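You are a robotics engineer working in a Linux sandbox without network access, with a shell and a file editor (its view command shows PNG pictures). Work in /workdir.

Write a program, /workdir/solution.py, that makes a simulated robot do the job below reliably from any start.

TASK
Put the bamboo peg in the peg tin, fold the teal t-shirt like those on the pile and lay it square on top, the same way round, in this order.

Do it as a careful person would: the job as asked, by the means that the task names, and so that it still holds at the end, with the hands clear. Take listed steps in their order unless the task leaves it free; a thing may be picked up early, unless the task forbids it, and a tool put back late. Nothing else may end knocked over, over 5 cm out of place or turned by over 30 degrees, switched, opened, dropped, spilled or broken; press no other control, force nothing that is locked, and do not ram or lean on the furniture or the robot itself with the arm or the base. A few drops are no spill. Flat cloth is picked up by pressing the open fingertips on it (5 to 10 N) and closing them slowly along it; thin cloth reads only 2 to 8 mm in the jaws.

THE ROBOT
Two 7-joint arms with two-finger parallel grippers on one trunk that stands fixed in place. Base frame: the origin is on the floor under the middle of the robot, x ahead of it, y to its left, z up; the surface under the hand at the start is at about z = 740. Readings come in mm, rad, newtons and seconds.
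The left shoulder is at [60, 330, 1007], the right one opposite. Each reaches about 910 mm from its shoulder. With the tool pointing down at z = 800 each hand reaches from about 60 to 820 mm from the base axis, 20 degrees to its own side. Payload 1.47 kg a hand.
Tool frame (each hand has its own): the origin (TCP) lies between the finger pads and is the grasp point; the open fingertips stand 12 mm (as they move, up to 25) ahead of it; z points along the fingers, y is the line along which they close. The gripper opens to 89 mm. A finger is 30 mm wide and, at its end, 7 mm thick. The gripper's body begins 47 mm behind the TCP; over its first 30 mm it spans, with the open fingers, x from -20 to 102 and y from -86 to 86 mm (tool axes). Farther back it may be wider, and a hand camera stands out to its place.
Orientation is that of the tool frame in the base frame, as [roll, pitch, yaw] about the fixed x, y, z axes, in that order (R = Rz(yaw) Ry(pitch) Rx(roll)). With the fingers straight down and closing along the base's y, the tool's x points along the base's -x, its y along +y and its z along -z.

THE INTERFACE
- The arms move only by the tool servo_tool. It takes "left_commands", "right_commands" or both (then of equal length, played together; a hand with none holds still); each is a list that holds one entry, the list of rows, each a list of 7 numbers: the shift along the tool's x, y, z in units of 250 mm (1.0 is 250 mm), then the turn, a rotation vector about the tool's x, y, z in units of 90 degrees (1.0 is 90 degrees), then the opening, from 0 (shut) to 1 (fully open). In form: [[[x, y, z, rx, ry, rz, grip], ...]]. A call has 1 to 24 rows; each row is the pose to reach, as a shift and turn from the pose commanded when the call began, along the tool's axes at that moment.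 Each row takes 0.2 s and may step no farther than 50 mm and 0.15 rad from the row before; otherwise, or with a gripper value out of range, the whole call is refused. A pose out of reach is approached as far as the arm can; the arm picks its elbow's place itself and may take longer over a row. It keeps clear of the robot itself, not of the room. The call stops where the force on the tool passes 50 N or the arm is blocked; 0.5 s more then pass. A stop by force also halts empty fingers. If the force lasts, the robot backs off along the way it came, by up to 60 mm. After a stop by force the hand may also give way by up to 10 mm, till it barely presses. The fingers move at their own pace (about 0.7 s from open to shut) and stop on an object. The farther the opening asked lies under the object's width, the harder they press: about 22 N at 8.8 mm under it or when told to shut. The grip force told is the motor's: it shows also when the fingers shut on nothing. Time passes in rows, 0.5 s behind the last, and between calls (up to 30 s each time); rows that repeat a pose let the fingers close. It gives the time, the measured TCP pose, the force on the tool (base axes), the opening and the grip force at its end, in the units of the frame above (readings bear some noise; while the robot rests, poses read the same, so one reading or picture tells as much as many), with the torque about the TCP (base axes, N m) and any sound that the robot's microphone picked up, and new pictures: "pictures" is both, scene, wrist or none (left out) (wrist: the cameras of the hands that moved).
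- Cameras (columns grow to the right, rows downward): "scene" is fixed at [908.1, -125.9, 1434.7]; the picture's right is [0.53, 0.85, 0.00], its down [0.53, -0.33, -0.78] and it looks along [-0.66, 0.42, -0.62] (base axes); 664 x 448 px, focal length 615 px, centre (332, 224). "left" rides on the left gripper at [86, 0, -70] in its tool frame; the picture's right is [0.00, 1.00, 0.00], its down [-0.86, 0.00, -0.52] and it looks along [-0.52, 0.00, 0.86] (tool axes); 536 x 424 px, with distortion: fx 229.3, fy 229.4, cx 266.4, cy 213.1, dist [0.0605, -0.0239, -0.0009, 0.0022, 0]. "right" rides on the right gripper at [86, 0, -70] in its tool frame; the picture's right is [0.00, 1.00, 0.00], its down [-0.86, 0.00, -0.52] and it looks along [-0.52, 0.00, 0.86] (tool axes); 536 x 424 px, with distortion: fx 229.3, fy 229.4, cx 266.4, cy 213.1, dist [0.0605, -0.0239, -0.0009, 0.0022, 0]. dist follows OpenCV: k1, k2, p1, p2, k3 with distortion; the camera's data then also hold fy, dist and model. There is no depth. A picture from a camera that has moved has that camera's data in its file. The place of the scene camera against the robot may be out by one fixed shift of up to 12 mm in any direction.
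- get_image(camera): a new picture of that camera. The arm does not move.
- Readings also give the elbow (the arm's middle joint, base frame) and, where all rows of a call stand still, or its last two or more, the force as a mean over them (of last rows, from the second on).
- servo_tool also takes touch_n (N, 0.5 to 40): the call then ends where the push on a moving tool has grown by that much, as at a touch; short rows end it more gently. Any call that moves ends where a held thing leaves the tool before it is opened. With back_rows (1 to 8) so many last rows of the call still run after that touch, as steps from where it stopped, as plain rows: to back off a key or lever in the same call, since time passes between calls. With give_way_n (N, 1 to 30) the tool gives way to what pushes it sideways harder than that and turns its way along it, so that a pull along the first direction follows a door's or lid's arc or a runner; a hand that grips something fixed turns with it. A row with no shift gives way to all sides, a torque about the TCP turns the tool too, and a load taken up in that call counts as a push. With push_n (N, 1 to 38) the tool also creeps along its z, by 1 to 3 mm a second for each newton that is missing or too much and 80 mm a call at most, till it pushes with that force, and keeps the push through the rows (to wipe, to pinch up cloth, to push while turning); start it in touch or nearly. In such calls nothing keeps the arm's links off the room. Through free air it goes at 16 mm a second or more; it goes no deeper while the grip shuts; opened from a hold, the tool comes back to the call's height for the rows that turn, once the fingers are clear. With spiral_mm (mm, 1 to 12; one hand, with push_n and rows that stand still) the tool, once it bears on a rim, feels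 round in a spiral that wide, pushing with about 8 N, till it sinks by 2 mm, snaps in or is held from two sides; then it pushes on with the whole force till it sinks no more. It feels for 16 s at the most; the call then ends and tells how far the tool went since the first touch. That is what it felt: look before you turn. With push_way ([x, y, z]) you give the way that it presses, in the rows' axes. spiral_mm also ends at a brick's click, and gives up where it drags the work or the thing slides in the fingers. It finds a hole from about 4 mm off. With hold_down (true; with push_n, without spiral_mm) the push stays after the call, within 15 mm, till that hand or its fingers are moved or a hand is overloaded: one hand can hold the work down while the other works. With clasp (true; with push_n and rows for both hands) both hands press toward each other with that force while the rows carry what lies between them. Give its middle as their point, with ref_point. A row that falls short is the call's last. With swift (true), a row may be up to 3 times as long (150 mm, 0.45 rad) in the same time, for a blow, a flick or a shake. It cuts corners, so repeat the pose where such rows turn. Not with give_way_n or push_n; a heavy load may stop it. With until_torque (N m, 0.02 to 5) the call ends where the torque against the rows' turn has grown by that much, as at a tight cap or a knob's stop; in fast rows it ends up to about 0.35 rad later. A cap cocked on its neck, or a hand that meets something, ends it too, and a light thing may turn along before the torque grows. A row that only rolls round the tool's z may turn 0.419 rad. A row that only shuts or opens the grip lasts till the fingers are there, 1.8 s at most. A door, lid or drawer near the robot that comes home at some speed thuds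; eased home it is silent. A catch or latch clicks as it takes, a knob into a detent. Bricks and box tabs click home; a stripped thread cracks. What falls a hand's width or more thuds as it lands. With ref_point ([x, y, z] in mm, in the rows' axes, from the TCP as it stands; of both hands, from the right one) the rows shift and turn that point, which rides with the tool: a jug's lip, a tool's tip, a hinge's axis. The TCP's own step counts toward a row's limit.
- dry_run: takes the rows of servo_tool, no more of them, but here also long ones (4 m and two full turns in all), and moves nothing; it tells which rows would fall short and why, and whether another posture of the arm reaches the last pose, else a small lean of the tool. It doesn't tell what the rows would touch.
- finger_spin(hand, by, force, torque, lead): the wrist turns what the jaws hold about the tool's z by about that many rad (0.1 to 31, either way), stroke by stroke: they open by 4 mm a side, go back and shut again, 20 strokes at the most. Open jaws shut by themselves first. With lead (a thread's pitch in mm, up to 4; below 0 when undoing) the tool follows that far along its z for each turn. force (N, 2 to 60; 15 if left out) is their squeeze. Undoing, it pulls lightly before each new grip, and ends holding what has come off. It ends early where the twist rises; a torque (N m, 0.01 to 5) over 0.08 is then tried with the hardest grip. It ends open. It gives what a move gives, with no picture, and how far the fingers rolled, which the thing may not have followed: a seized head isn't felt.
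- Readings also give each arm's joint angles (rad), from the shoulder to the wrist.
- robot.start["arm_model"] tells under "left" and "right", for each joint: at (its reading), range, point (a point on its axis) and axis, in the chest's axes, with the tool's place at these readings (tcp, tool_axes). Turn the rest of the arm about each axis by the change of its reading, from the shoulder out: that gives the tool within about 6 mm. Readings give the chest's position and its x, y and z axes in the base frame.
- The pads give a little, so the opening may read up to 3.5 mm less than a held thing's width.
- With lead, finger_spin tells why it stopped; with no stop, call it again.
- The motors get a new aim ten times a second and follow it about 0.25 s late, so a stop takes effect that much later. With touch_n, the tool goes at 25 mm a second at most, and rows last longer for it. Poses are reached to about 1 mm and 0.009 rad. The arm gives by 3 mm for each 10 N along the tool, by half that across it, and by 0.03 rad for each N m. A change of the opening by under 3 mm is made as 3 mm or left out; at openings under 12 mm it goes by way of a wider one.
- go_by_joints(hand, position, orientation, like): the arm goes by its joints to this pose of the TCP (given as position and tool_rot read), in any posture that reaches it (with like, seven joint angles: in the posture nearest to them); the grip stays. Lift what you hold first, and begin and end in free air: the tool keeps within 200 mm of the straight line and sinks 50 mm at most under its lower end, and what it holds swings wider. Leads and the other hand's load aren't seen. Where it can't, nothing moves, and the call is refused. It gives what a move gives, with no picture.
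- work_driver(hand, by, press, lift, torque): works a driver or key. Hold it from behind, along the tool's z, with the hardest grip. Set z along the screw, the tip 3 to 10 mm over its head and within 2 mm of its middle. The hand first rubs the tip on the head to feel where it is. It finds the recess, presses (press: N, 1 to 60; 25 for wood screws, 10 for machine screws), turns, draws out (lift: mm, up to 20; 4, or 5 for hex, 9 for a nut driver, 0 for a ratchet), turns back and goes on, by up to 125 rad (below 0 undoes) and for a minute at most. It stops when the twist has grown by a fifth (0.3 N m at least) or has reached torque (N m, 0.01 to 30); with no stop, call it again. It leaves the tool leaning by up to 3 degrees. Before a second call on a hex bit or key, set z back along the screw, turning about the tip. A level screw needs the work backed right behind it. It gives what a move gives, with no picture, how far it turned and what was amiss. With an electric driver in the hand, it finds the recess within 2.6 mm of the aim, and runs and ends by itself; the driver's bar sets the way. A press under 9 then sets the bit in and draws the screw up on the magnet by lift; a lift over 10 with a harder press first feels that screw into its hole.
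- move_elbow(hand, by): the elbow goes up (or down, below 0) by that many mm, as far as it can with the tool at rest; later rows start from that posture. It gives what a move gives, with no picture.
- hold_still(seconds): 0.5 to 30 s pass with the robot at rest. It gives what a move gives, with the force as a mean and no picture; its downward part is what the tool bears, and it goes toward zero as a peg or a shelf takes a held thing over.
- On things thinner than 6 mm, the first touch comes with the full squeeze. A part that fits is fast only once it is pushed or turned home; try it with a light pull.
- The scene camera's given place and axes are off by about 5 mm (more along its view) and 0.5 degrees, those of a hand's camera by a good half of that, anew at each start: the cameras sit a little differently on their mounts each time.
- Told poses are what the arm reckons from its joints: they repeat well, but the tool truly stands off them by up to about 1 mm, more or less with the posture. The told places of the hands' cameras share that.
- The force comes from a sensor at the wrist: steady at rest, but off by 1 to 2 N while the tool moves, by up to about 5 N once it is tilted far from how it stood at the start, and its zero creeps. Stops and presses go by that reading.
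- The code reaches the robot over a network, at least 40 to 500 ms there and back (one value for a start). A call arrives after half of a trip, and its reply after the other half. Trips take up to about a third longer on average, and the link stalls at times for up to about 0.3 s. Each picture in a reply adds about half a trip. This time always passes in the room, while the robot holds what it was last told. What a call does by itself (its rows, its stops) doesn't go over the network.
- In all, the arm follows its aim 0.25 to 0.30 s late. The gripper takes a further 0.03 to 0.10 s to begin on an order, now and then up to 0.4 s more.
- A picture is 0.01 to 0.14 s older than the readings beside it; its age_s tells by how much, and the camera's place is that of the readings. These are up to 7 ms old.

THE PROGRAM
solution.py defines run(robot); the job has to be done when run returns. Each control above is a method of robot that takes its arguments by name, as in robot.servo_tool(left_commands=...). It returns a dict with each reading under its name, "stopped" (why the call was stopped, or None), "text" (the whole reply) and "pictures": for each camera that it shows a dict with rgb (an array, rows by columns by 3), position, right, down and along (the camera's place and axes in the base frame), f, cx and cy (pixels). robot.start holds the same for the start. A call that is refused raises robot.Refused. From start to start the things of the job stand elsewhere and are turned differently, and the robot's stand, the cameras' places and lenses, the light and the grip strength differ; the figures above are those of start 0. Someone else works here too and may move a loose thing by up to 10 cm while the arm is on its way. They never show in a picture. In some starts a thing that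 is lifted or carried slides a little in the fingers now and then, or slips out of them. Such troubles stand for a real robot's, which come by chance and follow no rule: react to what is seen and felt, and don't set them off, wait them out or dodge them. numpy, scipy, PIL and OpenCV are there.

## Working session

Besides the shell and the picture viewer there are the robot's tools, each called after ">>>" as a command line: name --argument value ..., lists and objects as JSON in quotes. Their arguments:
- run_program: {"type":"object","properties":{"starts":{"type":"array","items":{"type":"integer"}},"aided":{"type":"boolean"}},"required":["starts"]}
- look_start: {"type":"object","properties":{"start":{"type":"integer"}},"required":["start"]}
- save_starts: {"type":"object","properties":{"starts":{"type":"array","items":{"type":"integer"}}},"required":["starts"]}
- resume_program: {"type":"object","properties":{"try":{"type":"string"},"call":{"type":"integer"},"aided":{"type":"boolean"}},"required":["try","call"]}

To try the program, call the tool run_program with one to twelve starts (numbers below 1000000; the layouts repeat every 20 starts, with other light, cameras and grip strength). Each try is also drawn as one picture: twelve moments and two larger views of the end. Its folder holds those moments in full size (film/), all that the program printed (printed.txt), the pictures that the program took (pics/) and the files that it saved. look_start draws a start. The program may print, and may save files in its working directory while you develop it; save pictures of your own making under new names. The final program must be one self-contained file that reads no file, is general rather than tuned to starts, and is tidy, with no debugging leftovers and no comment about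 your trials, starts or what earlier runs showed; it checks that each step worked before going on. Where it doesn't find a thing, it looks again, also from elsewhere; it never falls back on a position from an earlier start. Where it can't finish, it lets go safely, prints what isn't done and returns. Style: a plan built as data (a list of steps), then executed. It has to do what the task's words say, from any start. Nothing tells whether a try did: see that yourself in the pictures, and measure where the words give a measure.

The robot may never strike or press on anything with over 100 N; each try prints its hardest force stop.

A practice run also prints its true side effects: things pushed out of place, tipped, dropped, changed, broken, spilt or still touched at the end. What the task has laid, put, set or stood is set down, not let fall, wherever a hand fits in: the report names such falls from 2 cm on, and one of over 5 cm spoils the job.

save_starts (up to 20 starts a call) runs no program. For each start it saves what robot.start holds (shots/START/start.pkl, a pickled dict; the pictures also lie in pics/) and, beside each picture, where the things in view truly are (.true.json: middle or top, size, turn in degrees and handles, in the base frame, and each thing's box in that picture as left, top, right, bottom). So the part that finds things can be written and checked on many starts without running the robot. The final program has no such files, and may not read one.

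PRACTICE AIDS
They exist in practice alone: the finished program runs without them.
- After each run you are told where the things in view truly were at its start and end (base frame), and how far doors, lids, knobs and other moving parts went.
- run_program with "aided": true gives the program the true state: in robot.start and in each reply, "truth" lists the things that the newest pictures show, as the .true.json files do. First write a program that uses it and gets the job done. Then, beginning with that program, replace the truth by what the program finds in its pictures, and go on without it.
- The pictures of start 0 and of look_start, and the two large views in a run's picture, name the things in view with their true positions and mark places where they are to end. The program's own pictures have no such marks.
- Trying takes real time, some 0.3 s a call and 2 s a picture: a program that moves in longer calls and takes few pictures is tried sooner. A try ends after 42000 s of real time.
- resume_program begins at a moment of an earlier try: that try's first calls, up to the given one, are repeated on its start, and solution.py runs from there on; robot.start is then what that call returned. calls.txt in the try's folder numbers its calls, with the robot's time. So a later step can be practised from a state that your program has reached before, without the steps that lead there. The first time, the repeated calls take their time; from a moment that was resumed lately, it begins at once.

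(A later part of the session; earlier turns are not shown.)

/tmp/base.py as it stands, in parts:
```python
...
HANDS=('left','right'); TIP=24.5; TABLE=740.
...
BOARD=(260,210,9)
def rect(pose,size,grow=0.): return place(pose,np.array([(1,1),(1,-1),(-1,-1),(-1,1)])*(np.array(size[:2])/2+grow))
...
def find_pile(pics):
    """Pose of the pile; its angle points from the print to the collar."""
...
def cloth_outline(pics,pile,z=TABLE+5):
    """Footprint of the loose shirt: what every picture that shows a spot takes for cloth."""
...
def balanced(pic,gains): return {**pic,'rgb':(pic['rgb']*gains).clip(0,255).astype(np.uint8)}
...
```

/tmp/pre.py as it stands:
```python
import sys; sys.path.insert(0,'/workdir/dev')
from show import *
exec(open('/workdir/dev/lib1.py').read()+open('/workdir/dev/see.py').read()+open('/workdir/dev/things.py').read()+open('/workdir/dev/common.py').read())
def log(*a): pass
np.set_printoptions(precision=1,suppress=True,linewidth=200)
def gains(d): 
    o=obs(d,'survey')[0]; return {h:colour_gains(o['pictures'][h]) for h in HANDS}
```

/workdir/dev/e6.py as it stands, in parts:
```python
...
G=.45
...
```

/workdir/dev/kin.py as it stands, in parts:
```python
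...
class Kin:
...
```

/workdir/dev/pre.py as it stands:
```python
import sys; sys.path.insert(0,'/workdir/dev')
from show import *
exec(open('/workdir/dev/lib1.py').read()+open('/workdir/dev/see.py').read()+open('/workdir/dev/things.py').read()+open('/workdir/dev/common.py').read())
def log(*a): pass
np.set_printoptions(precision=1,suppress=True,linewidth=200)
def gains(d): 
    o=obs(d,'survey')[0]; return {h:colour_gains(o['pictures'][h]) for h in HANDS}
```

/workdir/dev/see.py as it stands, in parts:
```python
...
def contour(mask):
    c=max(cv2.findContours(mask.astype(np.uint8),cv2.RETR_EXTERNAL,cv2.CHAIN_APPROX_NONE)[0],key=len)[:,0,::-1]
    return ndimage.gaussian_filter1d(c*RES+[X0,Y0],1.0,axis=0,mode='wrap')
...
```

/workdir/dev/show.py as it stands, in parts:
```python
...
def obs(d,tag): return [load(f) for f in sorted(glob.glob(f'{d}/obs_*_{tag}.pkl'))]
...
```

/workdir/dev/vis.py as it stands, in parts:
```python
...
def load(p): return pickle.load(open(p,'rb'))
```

View /workdir/v/a.jpg

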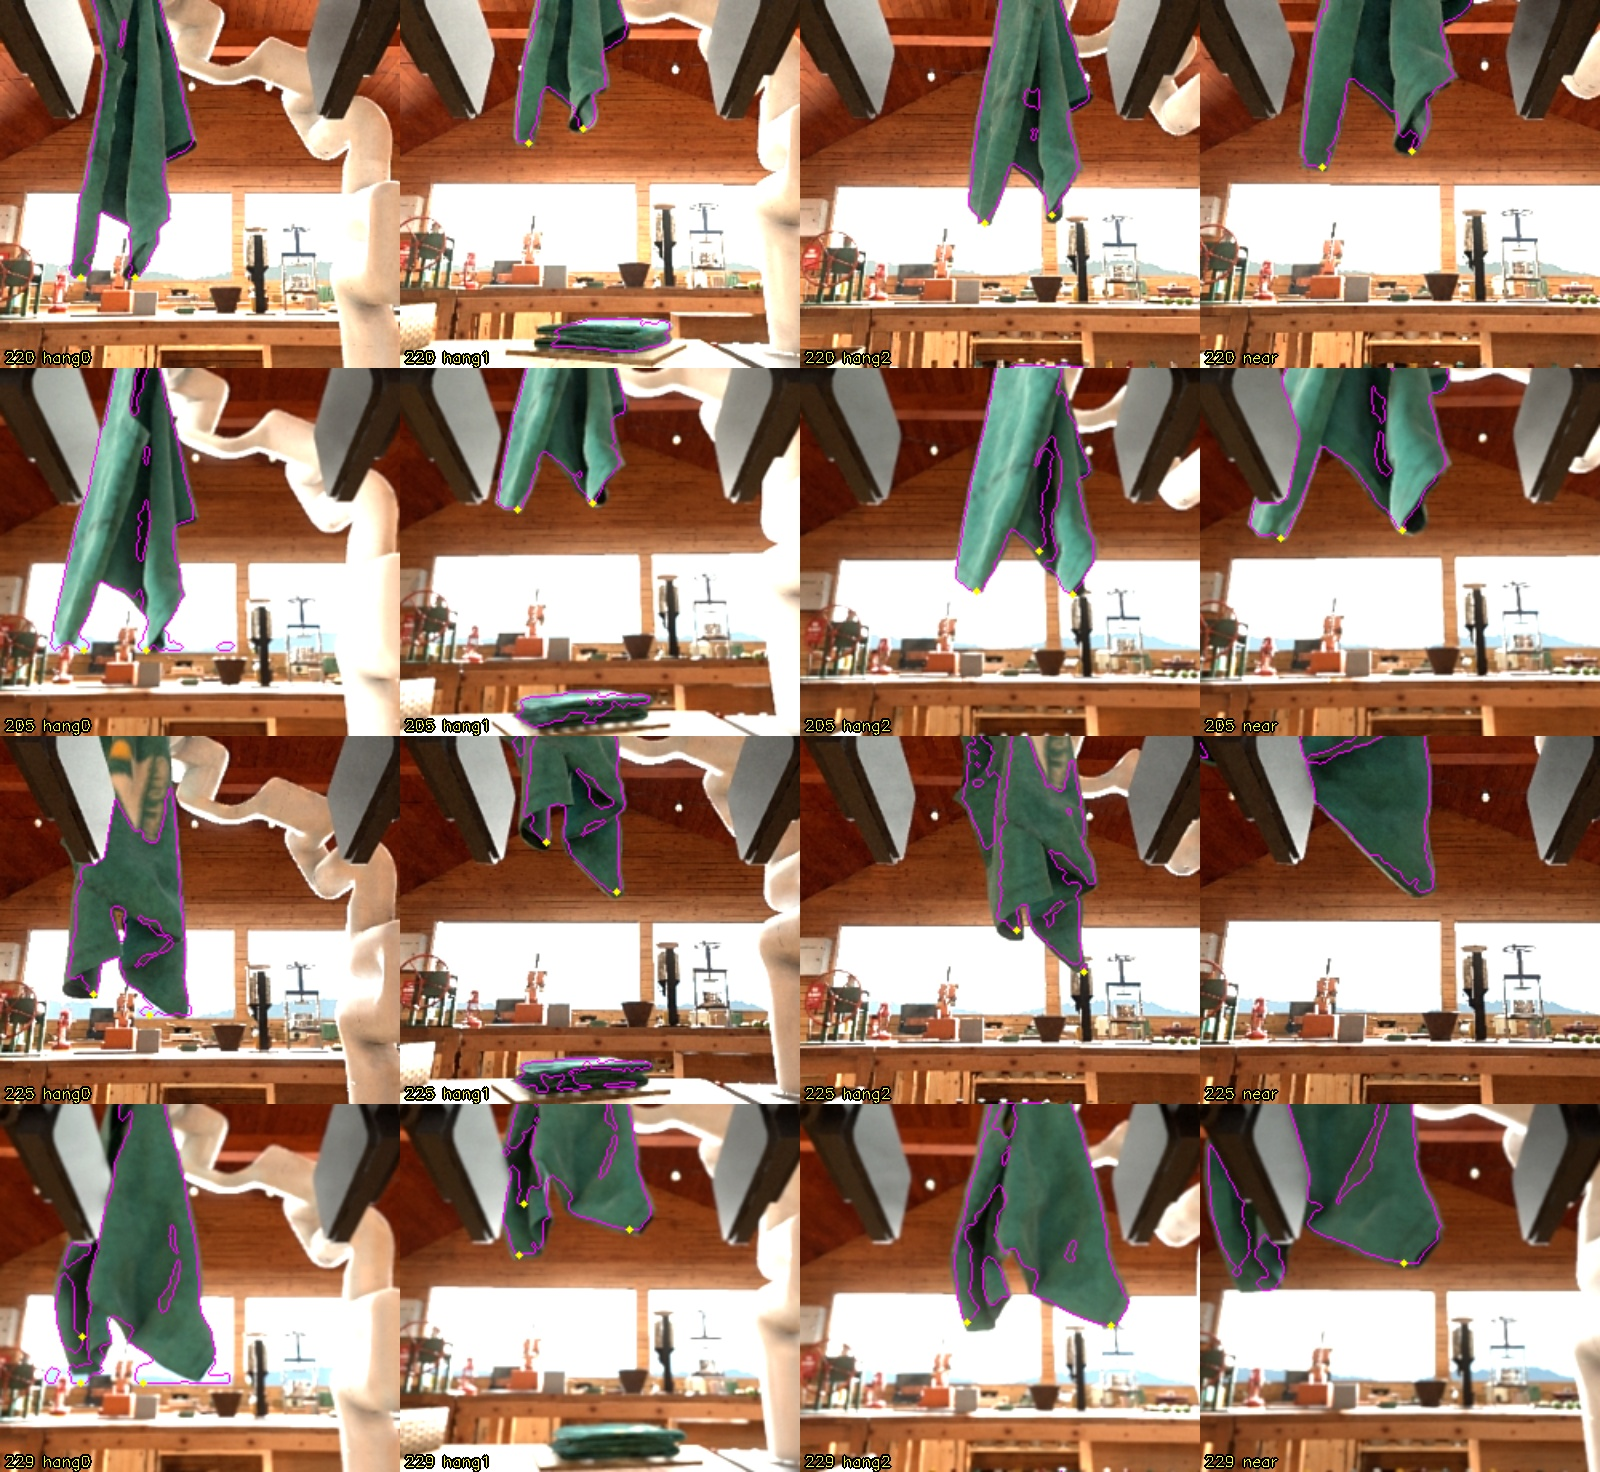

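```bash
cd /workdir; for s in 200 220 201 205 225 209 229 249 236; do echo == $s; grep -B1 -E "!!|STOP" runs/008_start$s/log.txt | cut -c1-250; done; echo; grep -E "_close|^ds|snap" runs/008_start2{00,25,49,36}/log.txt | cut -c15-170; cat dev/kin.py
```

```text
== 200
== 220
18 [over] t=58.3 wall=922 l:[317, 211, 890] F[0.1, -0.1, 0.0] w39.6 r:[565, 116, 879] F[-0.1, 0.4, 0.3] w39.6 
    !! left hand out of reach, approached as far as the arm can: row 5 (row 5: joint 2, 7 at its end (1 is at the shoulder); short by 12.0 mm and 0.122 rad)
19 [side_pre] t=59.6 wall=925 l:[317, 212, 888] F[0.0, 0.0, 0.1] w39.6 r:[565, 116, 855] F[-0.1, 0.0, 0.0] w39.6 
    !! left hand out of reach, approached as far as the arm can: row 2 (row 2: joint 2, 7 at its end (1 is at the shoulder); short by 28.0 mm and 0.052 rad)
== 201
36 [half_rel] t=114.2 wall=2518 l:[252, 65, 769] F[0.1, -0.1, 0.1] w35.1 r:[290, -43, 769] F[0.0, 0.0, 0.6] w35.7 
    !! left hand out of reach, approached as far as the arm can: row 3 (row 3: joint 1 at its end (1 is at the shoulder); short by 4.0 mm and 0.0 rad)
37 [look4] t=115.3 wall=2541 l:[253, 65, 771] F[0.4, 0.0, 0.1] w35.1 r:[289, -43, 814] F[0.2, -0.4, 0.2] w35.7 
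    !! left hand out of reach, approached as far as the arm can: row 1 (row 1: joint 1 at its end (1 is at the shoulder); short by 43.0 mm and 0.0 rad)
--
38 [packet_pre] t=116.5 wall=2555 l:[254, 65, 772] F[0.2, -0.1, 0.1] w66.4 r:[288, -44, 843] F[-0.4, 0.0, 0.4] w66.7 
    !! left hand out of reach, approached as far as the arm can: row 1 (row 1: joint 1 at its end (1 is at the shoulder); short by 42.0 mm and 0.017 rad)
== 205
      obs 17 own [[279, 66, 797], [290, -3, 779], [348, 18, 765], [340, 34, 744]] neck [256.0, 14.0, 742.0] open 0.26 top 797.0
34 [half_rel] t=119.6 wall=2467 l:[277, 86, 767] F[0.9, -0.2, -1.2] w35.7 r:[303, -27, 765] F[0.5, -0.4, 0.1] w35.7 STOP stopped in row 3 (right hand): the arm was blocked (arm near the robot
35 [look4] t=120.5 wall=2483 l:[277, 86, 767] F[0.7, -0.5, -1.3] w35.7 r:[303, -27, 765] F[-0.2, -0.2, 0.2] w35.7 STOP stopped in row 1 (right hand): the arm was blocked (arm near the robot
== 225
== 209
== 229
== 249
== 236

200/log.txt:6 [heap_close] t=20.6 wall=184 l:[340, 249, 1040] F[0.1, -0.3, 0.5] w70.8 r:[446, 27, 743] F[-1.2, 0.2, 7.2] w4.8 
200/log.txt:      snap [607.1 149.4] [-4.8  0.2]
200/log.txt:19 [side_close] t=64.7 wall=1535 l:[334, 285, 757] F[0.2, -0.4, -0.2] w4.0 r:[581, 132, 743] F[0.4, 1.3, 5.1] w2.4 
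200/log.txt:ds 278.60842933725127 model 301.428
200/log.txt:      snap [ 413.2 -213.7] [48.3 31.1]
200/log.txt:27 [flap2_close] t=94.6 wall=1984 l:[648, 3, 744] F[0.9, -1.7, 4.7] w2.4 r:[404, -187, 740] F[0.2, -0.2, 0.4] w0.0 
200/log.txt:29 [flap22_close] t=99.7 wall=2097 l:[648, 3, 744] F[-0.2, -0.7, 5.2] w2.4 r:[398, -182, 740] F[-0.2, -0.6, 0.2] w0.0 
225/log.txt:6 [heap_close] t=21.2 wall=168 l:[340, 251, 1041] F[-1.9, 1.4, -1.0] w70.7 r:[448, 21, 743] F[0.2, 0.5, 3.4] w4.5 
225/log.txt:      snap [585.3 171.7] [-9.3  4.4]
225/log.txt:20 [side_close] t=67.6 wall=1666 l:[336, 292, 757] F[0.4, -0.2, -0.5] w2.4 r:[548, 133, 743] F[0.1, 0.0, 4.3] w3.5 
225/log.txt:ds 257.4640154604572 model 310.0
225/log.txt:      snap [ 429.1 -208.7] [23.7 36.5]
225/log.txt:28 [flap2_close] t=99.6 wall=2203 l:[644, 29, 743] F[1.0, -1.6, 4.1] w3.1 r:[400, -164, 742] F[-0.2, 0.4, 4.4] w0.0 
225/log.txt:30 [flap22_close] t=106.3 wall=2345 l:[644, 29, 743] F[0.2, -0.3, 4.1] w3.1 r:[400, -163, 742] F[-1.3, 0.3, 6.9] w0.0 
249/log.txt:6 [heap_close] t=18.1 wall=139 l:[370, 202, 743] F[-3.1, -0.6, 11.0] w4.0 r:[340, -250, 1040] F[0.4, -0.1, -0.5] w70.8 
249/log.txt:      snap [580.8 -50.8] [-1.  -9.2]
249/log.txt:      snap [ 266.4 -152.5] [71.7 34.6]
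249/log.txt:20 [side_close] t=57.6 wall=988 l:[556, -14, 742] F[-1.2, 1.1, 5.8] w3.6 r:[269, -124, 740] F[0.6, 0.0, 0.2] w0.0 
249/log.txt:22 [side2_close] t=62.2 wall=1154 l:[556, -14, 742] F[-1.0, 1.1, 5.6] w3.6 r:[263, -117, 740] F[0.4, 0.1, 0.3] w0.0 
236/log.txt:6 [heap_close] t=18.3 wall=124 l:[366, 202, 743] F[-3.1, 0.5, 12.0] w3.9 r:[341, -249, 1040] F[0.0, -0.2, -0.1] w70.8 
236/log.txt:      snap [585.3 -35.9] [-3.8 -2.7]
236/log.txt:20 [side_close] t=59.6 wall=1219 l:[535, -26, 743] F[0.3, -1.9, 6.4] w3.9 r:[336, -163, 757] F[0.2, 0.1, 0.3] w2.0 
236/log.txt:ds 231.40478335688596 model 276.428
236/log.txt:      snap [555.8 381.1] [  -1.2 -152.6]
236/log.txt:28 [flap2_close] t=88.7 wall=1917 l:[534, 337, 740] F[-0.3, -1.2, 2.1] w0.0 r:[603, 65, 745] F[1.5, 0.8, 5.4] w3.9 
236/log.txt:30 [flap22_close] t=93.3 wall=2053 l:[525, 336, 740] F[0.9, 0.0, 2.8] w0.0 r:[603, 65, 745] F[0.8, 0.1, 5.4] w3.9 
import numpy as np, pickle
from scipy.spatial.transform import Rotation as Rot
from lib0 import *
S=pickle.load(open('/workdir/shots/0/start.pkl','rb'))
def rod(a,t):
    K=np.array([[0,-a[2],a[1]],[a[2],0,-a[0]],[-a[1],a[0],0]]); return np.eye(3)+np.sin(t)*K+(1-np.cos(t))*K@K
class Kin:
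    def __init__(s,h,S=S):
        m=S['arm_model'][h]; s.at=np.array(m['at']); s.rng=np.array(m['range']); s.pt=np.array(m['point'])+[0,0,1007]; s.ax=np.array(m['axis']); s.ax/=np.linalg.norm(s.ax,axis=1)[:,None]
        s.tcp=np.array(m['tcp'])+[0,0,1007]; s.R=np.array(m['tool_axes']).T
    def fk(s,q):
        R=np.eye(3); t=np.zeros(3); P=[];A=[]
        for i in range(7):
            P.append(R@s.pt[i]+t); A.append(R@s.ax[i])
            Ri=rod(s.ax[i],q[i]-s.at[i]); t=t+R@(s.pt[i]-Ri@s.pt[i]); R=R@Ri
        return R@s.tcp+t,R@s.R,np.array(P),np.array(A)
    def ik(s,p,R,q,it=60):
        q=np.array(q,float)
        for k in range(it):
            p0,R0,P,A=s.fk(q)
            e=np.r_[(p-p0)/300,Rot.from_matrix(R@R0.T).as_rotvec()]
            if np.abs(e).max()<2e-3: return q,True
            n=np.linalg.norm(e); e=e*min(1,0.3/n)
            J=np.vstack([np.cross(A,p0-P).T/300,A.T])
            for _ in range(3):
                dq=J.T@np.linalg.solve(J@J.T+1e-3*np.eye(6),e)
                bad=((q+dq<s.rng[:,0])|(q+dq>s.rng[:,1]))&(np.abs(J).sum(0)>0)
                if not bad.any(): break
                J[:,bad]=0
            q=np.clip(q+dq,s.rng[:,0],s.rng[:,1])
        return q,False
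```

```bash
cd /workdir; cat > /tmp/j.py <<'E'
exec(open('/workdir/dev/pre.py').read())
import kin
np.set_printoptions(precision=2,suppress=True,linewidth=200)
for h in HANDS: print(h,kin.Kin(h).rng.T)
for s in (205,201,209):
    print(s)
    for f in sorted(glob.glob(f'runs/008_start{s}/obs_*.pkl')):
        o=load(f); tag=os.path.basename(f)[8:-4]
        if tag in('hang0','hang1','hang2','near'): continue
        print(f'{tag:13s}',*[f"{np.array(o[h+'_joint angles'])} e{np.array(o[h+'_elbow']).astype(int)}" for h in HANDS])
E
python3 /tmp/j.py; grep -h "" runs/008_start205/calls.txt | sed -n 33,36p | cut -c1-300; python3 -c "
import sys; sys.path.insert(0,'/workdir/dev')
from show import *
print(obs('/workdir/runs/008_start205','look4')[0]['stopped'])"
```

```text
left [[-3.05 -2.02 -3.05 -0.05 -3.05 -1.66 -3.05]
 [ 3.05  2.06  3.05  3.16  3.05  3.11  3.05]]
right [[-3.05 -2.02 -3.05 -0.05 -3.05 -1.66 -3.05]
 [ 3.05  2.06  3.05  3.16  3.05  3.11  3.05]]
205
survey        [-0.02 -0.14  0.02  1.53  0.    1.75 -0.  ] e[  70  329 1304] [ 0.29 -0.1  -0.04  1.49 -0.01  1.75  0.24] e[  81 -325 1304]
heap_close    [-0.21 -0.34 -0.38  2.52  0.91  1.78  0.82] e[   5  338 1299] [ 0.52  0.5   0.22  2.01 -0.17  0.64  2.46] e[ 215 -229 1240]
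catch         [ 0.23 -0.21  0.07  2.56  1.6   1.19  0.82] e[  49  328 1305] [ 0.16 -0.16  0.    1.39  1.35  1.48 -1.2 ] e[  66 -329 1305]
look1         [ 0.31  0.1  -0.01  1.32  0.    1.72  0.31] e[ 138  305 1293] [ 0.18  0.21  0.31  1.19 -0.06  1.75  0.48] e[ 164 -294 1283]
side_close    [ 0.07 -0.25  0.43  3.    0.27  0.37  2.75] e[  31  310 1303] [ 0.34  1.    0.56  1.25 -0.55  1.03 -1.55] e[ 305 -213 1128]
sideup        [ 0.41  0.48  0.3   1.14 -0.2   0.86  0.92] e[ 217  243 1243] [-0.25 -0.3   0.41  1.59  0.12  1.82 -0.03] e[  27 -300 1301]
sidelay       [-0.07  0.47  0.22  1.93  0.05  0.71  0.3 ] e[ 238  332 1245] [ 0.38  0.59  0.78  1.91 -0.4   0.64  1.12] e[ 226 -224 1230]
flap1         [ 0.47  0.94  0.01  1.19 -0.39  1.35  0.84] e[ 299  209 1137] [-0.3   0.54  1.02  2.48 -0.04  0.16  0.42] e[ 240 -340 1244]
look2         [ 0.26 -0.03  0.03  1.47 -0.01  1.7   0.28] e[ 101  318 1300] [-1.62 -0.33  1.82  1.28  0.33  1.77  0.27] e[ 117 -227 1280]
flap2_close   [ 0.49  0.94  0.07  1.24 -0.08  0.87  0.81] e[ 295  201 1137] [-0.79  0.27  1.23  2.62 -0.56  0.48  0.7 ] e[ 161 -363 1285]
flap2         [-0.07  0.71  0.45  1.83  0.34  0.45  0.18] e[ 288  322 1198] [-1.24 -0.56  2.2   2.18  0.51  0.79  0.41] e[  40 -143 1237]
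look3         [-0.16 -0.04  0.43  1.48  0.02  1.7   0.27] e[ 100  314 1302] [-0.51  0.31  1.29  1.28 -0.3   1.76  0.7 ] e[ 175 -336 1281]
end_close     [-0.03  0.58  0.27  1.9   0.01  0.6   1.98] e[ 264  322 1224] [ 0.11  1.05  0.68  1.28 -0.53  0.86  2.13] e[ 328 -268 1116]
half          [ 2.96  1.04 -1.49  2.87  1.54  0.62  1.9 ] e[-181  233 1153] [-0.87 -0.13  1.96  2.86  0.43 -0.15  2.02] e[  60 -255 1295]
look4         [ 2.98  1.04 -1.5   2.88  1.52  0.62  1.92] e[-183  238 1153] [-0.79 -0.13  1.9   2.87  0.48 -0.15  1.99] e[  57 -255 1295]
packet_close  [ 2.69  1.22 -1.54  2.8   1.65  1.03  1.63] e[-165  161 1106] [ 0.04  0.16  0.72  2.69 -0.4   0.1   2.48] e[ 142 -292 1290]
packetup      [ 2.07  0.85 -2.1   2.07  0.88  1.59  1.59] e[   1  130 1220] [-0.43  0.18  1.16  1.75 -0.01  1.24  2.06] e[ 147 -316 1291]
overpile      [ 1.9   1.15 -1.62  1.05  1.4   1.4   2.84] e[  24   60 1128] [-0.77 -0.39  0.16  2.18  0.14  1.51  0.46] e[  19 -279 1298]
place         [ 1.37  1.31 -1.24  1.07  1.74  1.43  2.33] e[ 165   58 1067] [-0.41  0.62  0.41  1.6  -0.29  1.44  1.2 ] e[ 261 -395 1216]
place_rel     [ 1.31  1.21 -1.29  1.06  1.72  1.49  2.31] e[ 181   72 1095] [-0.32  0.69  0.41  1.26 -0.27  1.72  1.2 ] e[ 278 -380 1203]
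final         [ 2.56  0.87 -1.84  2.72  2.09  1.4   1.05] e[ -92  170 1207] [-0.65 -0.29  0.48  1.97  0.14  1.43 -0.67] e[  42 -285 1300]
201
survey        [-0.02 -0.14  0.02  1.53  0.    1.75  0.  ] e[  71  328 1304] [ 0.17 -0.1   0.06  1.49  0.01  1.75  0.23] e[  81 -323 1303]
heap_close    [-0.21 -0.34 -0.38  2.52  0.91  1.79  0.82] e[   7  338 1299] [ 0.33  0.34  0.23  2.28 -0.14  0.54  2.29] e[ 193 -272 1266]
catch         [ 0.21 -0.19  0.05  2.54  1.57  1.21  0.83] e[  54  328 1305] [ 0.18 -0.16 -0.01  1.4   1.34  1.48 -1.2 ] e[  65 -329 1305]
look1         [ 0.13 -0.2   0.15  2.9   0.14  0.44  1.72] e[  51  323 1303] [ 0.47  0.58  0.36  0.65 -0.21  1.95  0.7 ] e[ 231 -223 1225]
side_close    [ 0.13 -0.2   0.15  2.9   0.14  0.44  1.73] e[  51  323 1303] [ 0.33  0.95  0.48  1.29 -0.47  1.   -0.48] e[ 303 -219 1138]
sideup        [ 0.46  0.53  0.26  1.03 -0.18  0.89  0.91] e[ 225  233 1233] [-0.16 -0.28  0.31  1.55  0.09  1.87 -0.04] e[  29 -309 1301]
sidelay       [-0.04  0.45  0.2   1.92  0.07  0.73  0.3 ] e[ 233  327 1248] [ 0.38  0.55  0.78  1.93 -0.36  0.65  1.11] e[ 216 -228 1238]
flap1         [ 0.52  1.09 -0.    0.93 -0.35  1.48  0.83] e[ 306  189 1096] [-0.34  0.38  1.03  2.55  0.59  0.22 -0.15] e[ 201 -331 1269]
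look2         [ 0.3  -0.03  0.02  1.47  0.    1.69  0.32] e[ 102  316 1301] [-1.58 -0.31  1.75  1.31  0.32  1.77  0.24] e[ 113 -232 1282]
flap2_close   [ 0.45  0.85  0.05  1.37 -0.04  0.91  0.88] e[ 288  216 1160] [-1.16 -0.52  1.81  2.57  0.9   0.66  0.55] e[  44 -166 1254]
flap22_close  [ 0.45  0.85  0.05  1.37 -0.04  0.91  0.88] e[ 288  216 1160] [-1.21 -0.49  1.85  2.55  0.86  0.64  0.58] e[  53 -172 1258]
flap2         [-0.13  0.54  0.44  2.09  0.57  0.32  0.08] e[ 252  333 1234] [-0.98 -0.74  2.02  2.14  0.75  0.9   0.2 ] e[ -21 -125 1207]
look3         [-0.14 -0.03  0.44  1.48  0.02  1.69  0.29] e[ 100  313 1301] [-1.54 -0.33  1.7   1.31  0.33  1.77  0.24] e[ 108 -225 1281]
end_close     [-0.09  0.48  0.3   2.09  0.02  0.5   2.1 ] e[ 241  329 1243] [-2.   -1.19  2.16  1.23  1.22  1.15  1.26] e[ 216  -90 1089]
half          [ 3.03  1.2  -1.48  2.82  1.43  0.78  2.23] e[-207  247 1110] [-0.46 -0.73  1.64  2.74  1.74  0.52  0.89] e[ -93 -195 1224]
look4         [ 3.06  0.85 -1.52  2.85  1.16  0.48  2.41] e[-158  258 1197] [-0.58  0.39  1.84  2.64  1.86 -0.56  0.39] e[ 170 -341 1284]
209
survey        [-0.06 -0.14  0.05  1.53  0.01  1.75 -0.01] e[  70  327 1303] [ 0.33 -0.1  -0.09  1.49 -0.01  1.75  0.25] e[  82 -326 1304]
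heap_close    [-0.19 -0.35 -0.4   2.52  0.91  1.77  0.83] e[   2  340 1299] [ 0.51  0.5   0.22  2.02 -0.17  0.64  2.4 ] e[ 215 -230 1239]
catch         [ 0.24 -0.22  0.04  2.57  1.58  1.19  0.83] e[  47  331 1303] [ 0.15 -0.16  0.    1.4   1.35  1.48 -1.21] e[  64 -329 1304]
look1         [0.3  0.11 0.03 1.31 0.   1.72 0.32] e[ 138  303 1293] [ 0.15  0.19  0.32  1.22 -0.06  1.74  0.46] e[ 160 -298 1286]
side_close    [ 0.12 -0.24  0.58  2.99  0.36  0.38  2.91] e[  29  305 1301] [ 0.2   0.81  0.54  1.58 -0.5   0.89 -1.62] e[ 294 -256 1176]
sideup        [ 0.39  0.49  0.35  1.15 -0.23  0.84  0.94] e[ 221  245 1243] [-0.35 -0.47  0.41  1.83  0.19  1.74 -0.16] e[ -17 -280 1289]
sidelay       [-0.1   0.47  0.27  1.93  0.01  0.71  0.35] e[ 238  333 1245] [ 0.22  0.54  0.88  2.12 -0.47  0.54  1.18] e[ 226 -251 1242]
flap1         [ 0.46  0.96  0.04  1.16 -0.41  1.37  0.86] e[ 300  207 1131] [-0.27  0.58  1.01  2.52 -0.38  0.09  0.77] e[ 247 -336 1238]
look2         [ 0.23 -0.02  0.08  1.46 -0.    1.7   0.3 ] e[ 105  314 1300] [-0.6   0.35  1.4   1.29 -0.34  1.78  0.72] e[ 178 -348 1280]
flap2_close   [ 0.47  0.94  0.1   1.21 -0.1   0.98  0.89] e[ 297  203 1137] [-0.74  0.26  1.32  2.65 -0.58  0.49  0.78] e[ 159 -352 1287]
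flap2         [-0.1   0.64  0.48  1.97  0.39  0.35  0.22] e[ 274  328 1214] [-0.09  0.34  1.03  2.44 -0.63  0.71  1.14] e[ 185 -296 1275]
look3         [-0.2  -0.04  0.48  1.48  0.02  1.7   0.29] e[ 100  313 1301] [-0.31  0.17  0.92  1.31 -0.13  1.73  0.58] e[ 149 -315 1291]
end_close     [-0.09  0.5   0.34  2.06 -0.01  0.51  2.08] e[ 244  330 1241] [ 0.21  1.    0.56  1.27 -0.37  0.91  2.  ] e[ 318 -246 1127]
half          [-0.23 -0.43  1.52  2.89  0.38  0.13  2.82] e[ -44  252 1273] [ 0.33 -0.02  0.75  2.9   0.77 -0.18  1.55] e[  79 -285 1301]
look4         [ 0.4  -0.31 -0.02  1.76 -0.    1.7   0.38] e[  25  346 1302] [ 0.54 -0.17  0.04  1.62  0.01  1.69  0.58] e[  60 -327 1305]
packet_close  [-0.4  -0.33  1.63  2.9   0.3   0.04  2.85] e[  -9  244 1283] [ 0.75  0.04  0.15  2.92  0.18 -0.19  1.97] e[ 101 -281 1297]
packetup      [ 0.01 -0.43  0.5   2.32  0.37  1.11  2.21] e[ -22  305 1291] [ 0.95 -0.07 -0.3   2.02  0.15  1.14  1.85] e[  89 -316 1303]
overpile      [ 1.42  0.7  -0.23  0.99  0.16  1.3   3.06] e[ 105  107 1199] [ 0.44 -1.01 -0.72  2.46 -0.42  1.6   1.32] e[-130 -457 1197]
place         [ 0.91  0.95 -0.01  1.09  0.58  1.06  2.45] e[ 227  118 1134] [ 0.71  0.59 -1.    1.97  0.4   1.36  0.79] e[ 231 -242 1234]
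place_rel     [ 0.84  0.86 -0.01  1.06  0.59  1.1   2.42] e[ 230  139 1159] [ 0.67  0.59 -1.01  1.69  0.37  1.61  0.85] e[ 234 -250 1234]
final         [ 0.65 -0.27  0.09  2.74  1.83  0.74  0.77] e[  34  343 1303] [ 0.98 -0.72 -0.72  2.13 -0.45  1.59  0.12] e[  -3 -485 1253]
33 117.5 s servo_tool
34 119.6 s servo_tool
35 120.5 s servo_tool
36 124.0 s servo_tool
stopped in row 1 (right hand): the arm was blocked (arm near the robot's body); the commanded pose is now the measured one
```

```bash
cd /workdir; for s in 100 101 102 103 104 105 106 107 108 109; do echo "== $s"; grep -E "TRUE (bamboo|peg)|check|STOP|touch|\[up\]" runs/006_start$s/log.txt | cut -c1-130 | sed 's/  */ /g; s/TRUE //; s/wall=[0-9]* //; s/ r:.*w88.[0-9]//' | tr '\n' ';' | cut -c1-620; echo; done
cat > /tmp/d.py <<'E'
exec(open('/workdir/dev/pre.py').read())
acc=0; im=np.zeros((300,360,3),'u1')
for s in (200,220,201,205,225,209,229):
    d=f'runs/008_start{s}'; G=gains(d); o=obs(d,'look1')[0]; V=[balanced(p,G[h]) for h,p in o['pictures'].items() if h!='scene']
    pile=find_pile([balanced(p,G[h]) for h,p in obs(d,'survey')[0]['pictures'].items() if h!='scene']); c=max(rect(pile,BOARD)[:,1].max()+275,20)
    e=contour(cloth_outline(V,pile))-[335,c]; h=cv2.approxPolyDP(e.astype('f4'),14,True)[:,0]; print(s,h.astype(int).tolist())
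E
python3 /tmp/d.py
```

```text
== 100
 bamboo peg [325.0, 359.0, 748.0] 177.0; peg tin [519.0, 447.0, 760.0] -115.0; bamboo peg [325.0, 359.0, 748.0] 177.0;7 [up] t=18.2 l:[323, 361, 793] F[-0.1, 0.2, -0.3] w16.1 ; check (array([516.7, 443.8, 64.8]), np.float64(0.06063824407019673)); peg tin [519.0, 447.0, 760.0] -115.0;10 [touch] t=23.5 l:[516, 445, 746] F[-0.1, -0.1, 0.7] w16.1 STOP stopped in r; bamboo peg [517.0, 446.0, 752.0] -114.0;

== 101
 bamboo peg [354.0, 323.0, 748.0] -78.0; peg tin [517.0, 337.0, 760.0] -103.0; bamboo peg [354.0, 323.0, 748.0] -78.0;7 [up] t=19.6 l:[355, 319, 792] F[-0.1, 0.1, -0.3] w15.5 ; check (array([517. , 338.6, 78.7]), np.float64(0.06549601372489657)); peg tin [517.0, 337.0, 760.0] -103.0;10 [touch] t=27.2 l:[519, 338, 747] F[0.0, 0.1, -0.1] w15.5 STOP stopped in ro; bamboo peg [518.0, 334.0, 752.0] 77.0;

== 102
 bamboo peg [328.0, 426.0, 748.0] -56.0; peg tin [445.0, 389.0, 760.0] -88.0; bamboo peg [328.0, 426.0, 748.0] -56.0;7 [up] t=20.3 l:[328, 422, 793] F[0.3, 0.0, -0.1] w16.0 ; check (array([445.6, 389.5, 272.3]), np.float64(0.05770879780483622)); peg tin [445.0, 389.0, 760.0] -88.0;10 [touch] t=28.2 l:[446, 387, 748] F[-0.3, -0.1, -0.2] w16.0 STOP stopped in r; bamboo peg [446.0, 384.0, 752.0] 92.0;

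== 103
 bamboo peg [338.0, 303.0, 748.0] 50.0; peg tin [501.0, 314.0, 760.0] -91.0; bamboo peg [338.0, 303.0, 748.0] 50.0;7 [up] t=17.7 l:[341, 306, 793] F[0.2, 0.2, -0.1] w15.6 ; check (array([499.9, 307.9, 88.4]), np.float64(0.02902604548789435)); peg tin [501.0, 314.0, 760.0] -91.0;10 [touch] t=24.3 l:[503, 312, 747] F[0.0, -0.2, 0.4] w15.6 STOP stopped in r; bamboo peg [504.0, 317.0, 752.0] -89.0;

== 104
 bamboo peg [325.0, 427.0, 748.0] 99.0; peg tin [441.0, 375.0, 760.0] 62.0; bamboo peg [325.0, 427.0, 748.0] 99.0;7 [up] t=20.6 l:[328, 430, 793] F[-0.2, 0.3, 0.0] w15.9 ; check (array([441.4, 373.8, 241.6]), np.float64(0.06678700361010831)); peg tin [441.0, 375.0, 760.0] 62.0;10 [touch] t=25.9 l:[442, 375, 747] F[-0.6, 0.4, 1.0] w15.9 STOP stopped in ; bamboo peg [441.0, 372.0, 752.0] 64.0;

== 105
 bamboo peg [354.0, 397.0, 748.0] -103.0; peg tin [525.0, 398.0, 760.0] -111.0; bamboo peg [354.0, 397.0, 748.0] -103.0;7 [up] t=19.6 l:[351, 402, 793] F[0.4, 0.4, 0.0] w16.4 ; check (array([522.3, 403.1, 248.3]), np.float64(0.04693359805868078)); peg tin [525.0, 398.0, 760.0] -111.0;10 [touch] t=25.2 l:[533, 406, 746] F[0.2, 0.0, 0.0] w16.4 STOP stopped in row ; bamboo peg [532.0, 401.0, 752.0] -111.0;

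== 106
 bamboo peg [323.0, 403.0, 748.0] -102.0; peg tin [452.0, 324.0, 760.0] 63.0; bamboo peg [323.0, 403.0, 748.0] -102.0;7 [up] t=20.0 l:[318, 407, 793] F[0.7, -0.1, -0.4] w16.4 ; check (array([448.7, 328.9, 62.9]), np.float64(0.04903549584400648)); peg tin [452.0, 324.0, 760.0] 63.0;10 [touch] t=26.6 l:[458, 329, 747] F[0.1, 0.0, 0.4] w16.4 STOP stopped in row ; bamboo peg [457.0, 324.0, 752.0] -115.0;

== 107
 bamboo peg [349.0, 324.0, 748.0] -75.0; peg tin [468.0, 387.0, 760.0] -120.0; bamboo peg [349.0, 324.0, 748.0] -75.0;7 [up] t=19.6 l:[352, 326, 794] F[0.3, 0.1, -0.2] w16.0 ; check (array([467.2, 390.1, 240.2]), np.float64(0.042487684729064036)); peg tin [468.0, 387.0, 760.0] -120.0;10 [touch] t=26.7 l:[472, 394, 747] F[0.1, -0.1, 0.1] w16.0 STOP stopped in row; bamboo peg [472.0, 393.0, 752.0] 59.0;

== 108
 bamboo peg [325.0, 281.0, 748.0] -90.0; peg tin [466.0, 277.0, 760.0] -86.0; bamboo peg [325.0, 281.0, 748.0] -90.0;7 [up] t=18.9 l:[325, 283, 793] F[-0.1, 0.0, -0.1] w16.0 r:[470, -230, 1170] F[0.1, -0.1, 0.0] w89.0 ; check (array([467.1, 278.7, 93.8]), np.float64(0.05814712528245041)); peg tin [466.0, 277.0, 760.0] -86.0;10 [touch] t=22.8 l:[469, 277, 747] F[-0.7, 0.1, 0.6] w16.0 r:[470, -230, 1170] F[0.1, 0.0, 0.1] w89.0 STOP stopped in row; bamboo peg [469.0, 277.0, 752.0] -86.0;

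== 109
 bamboo peg [344.0, 447.0, 748.0] 44.0; peg tin [491.0, 437.0, 760.0] -128.0; bamboo peg [344.0, 447.0, 748.0] 44.0;7 [up] t=18.2 l:[341, 447, 793] F[0.0, 0.1, 0.2] w16.3 ; check (array([489.2, 435. , 231. ]), np.float64(0.037124764344757574)); peg tin [491.0, 437.0, 760.0] -128.0;10 [touch] t=22.3 l:[491, 435, 747] F[0.1, 0.2, -0.2] w16.3 STOP stopped in r; bamboo peg [492.0, 437.0, 752.0] 53.0;

200 [[-41, -263], [156, -199], [222, -123], [266, 74], [259, 98], [183, 112], [151, 81], [-26, 247], [-31, -167], [-58, -197]]
220 [[69, -282], [162, -238], [224, -148], [248, 64], [163, 80], [131, 43], [-6, 145], [-15, 179], [-36, 78], [-5, -233], [-35, -268]]
201 [[-33, -261], [162, -199], [228, -121], [278, 84], [187, 113], [161, 82], [-34, 256], [-23, -160], [-52, -188]]
205 [[-42, 198], [-58, 159], [-3, -210], [-24, -244], [47, -278], [174, -224], [236, -132], [260, 83], [169, 95], [145, 58]]
225 [[-29, -254], [156, -176], [210, -98], [241, 77], [231, 121], [155, 129], [127, 101], [-28, 252], [-27, -158], [-48, -190]]
209 [[-23, 157], [-44, 116], [-46, 6], [-5, -227], [-28, -257], [-7, -279], [67, -283], [180, -235], [236, -143], [248, 64], [153, 73], [138, 35]]
229 [[-39, -283], [29, -274], [156, -215], [220, -133], [256, 84], [175, 100], [143, 67], [-23, 220]]
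```

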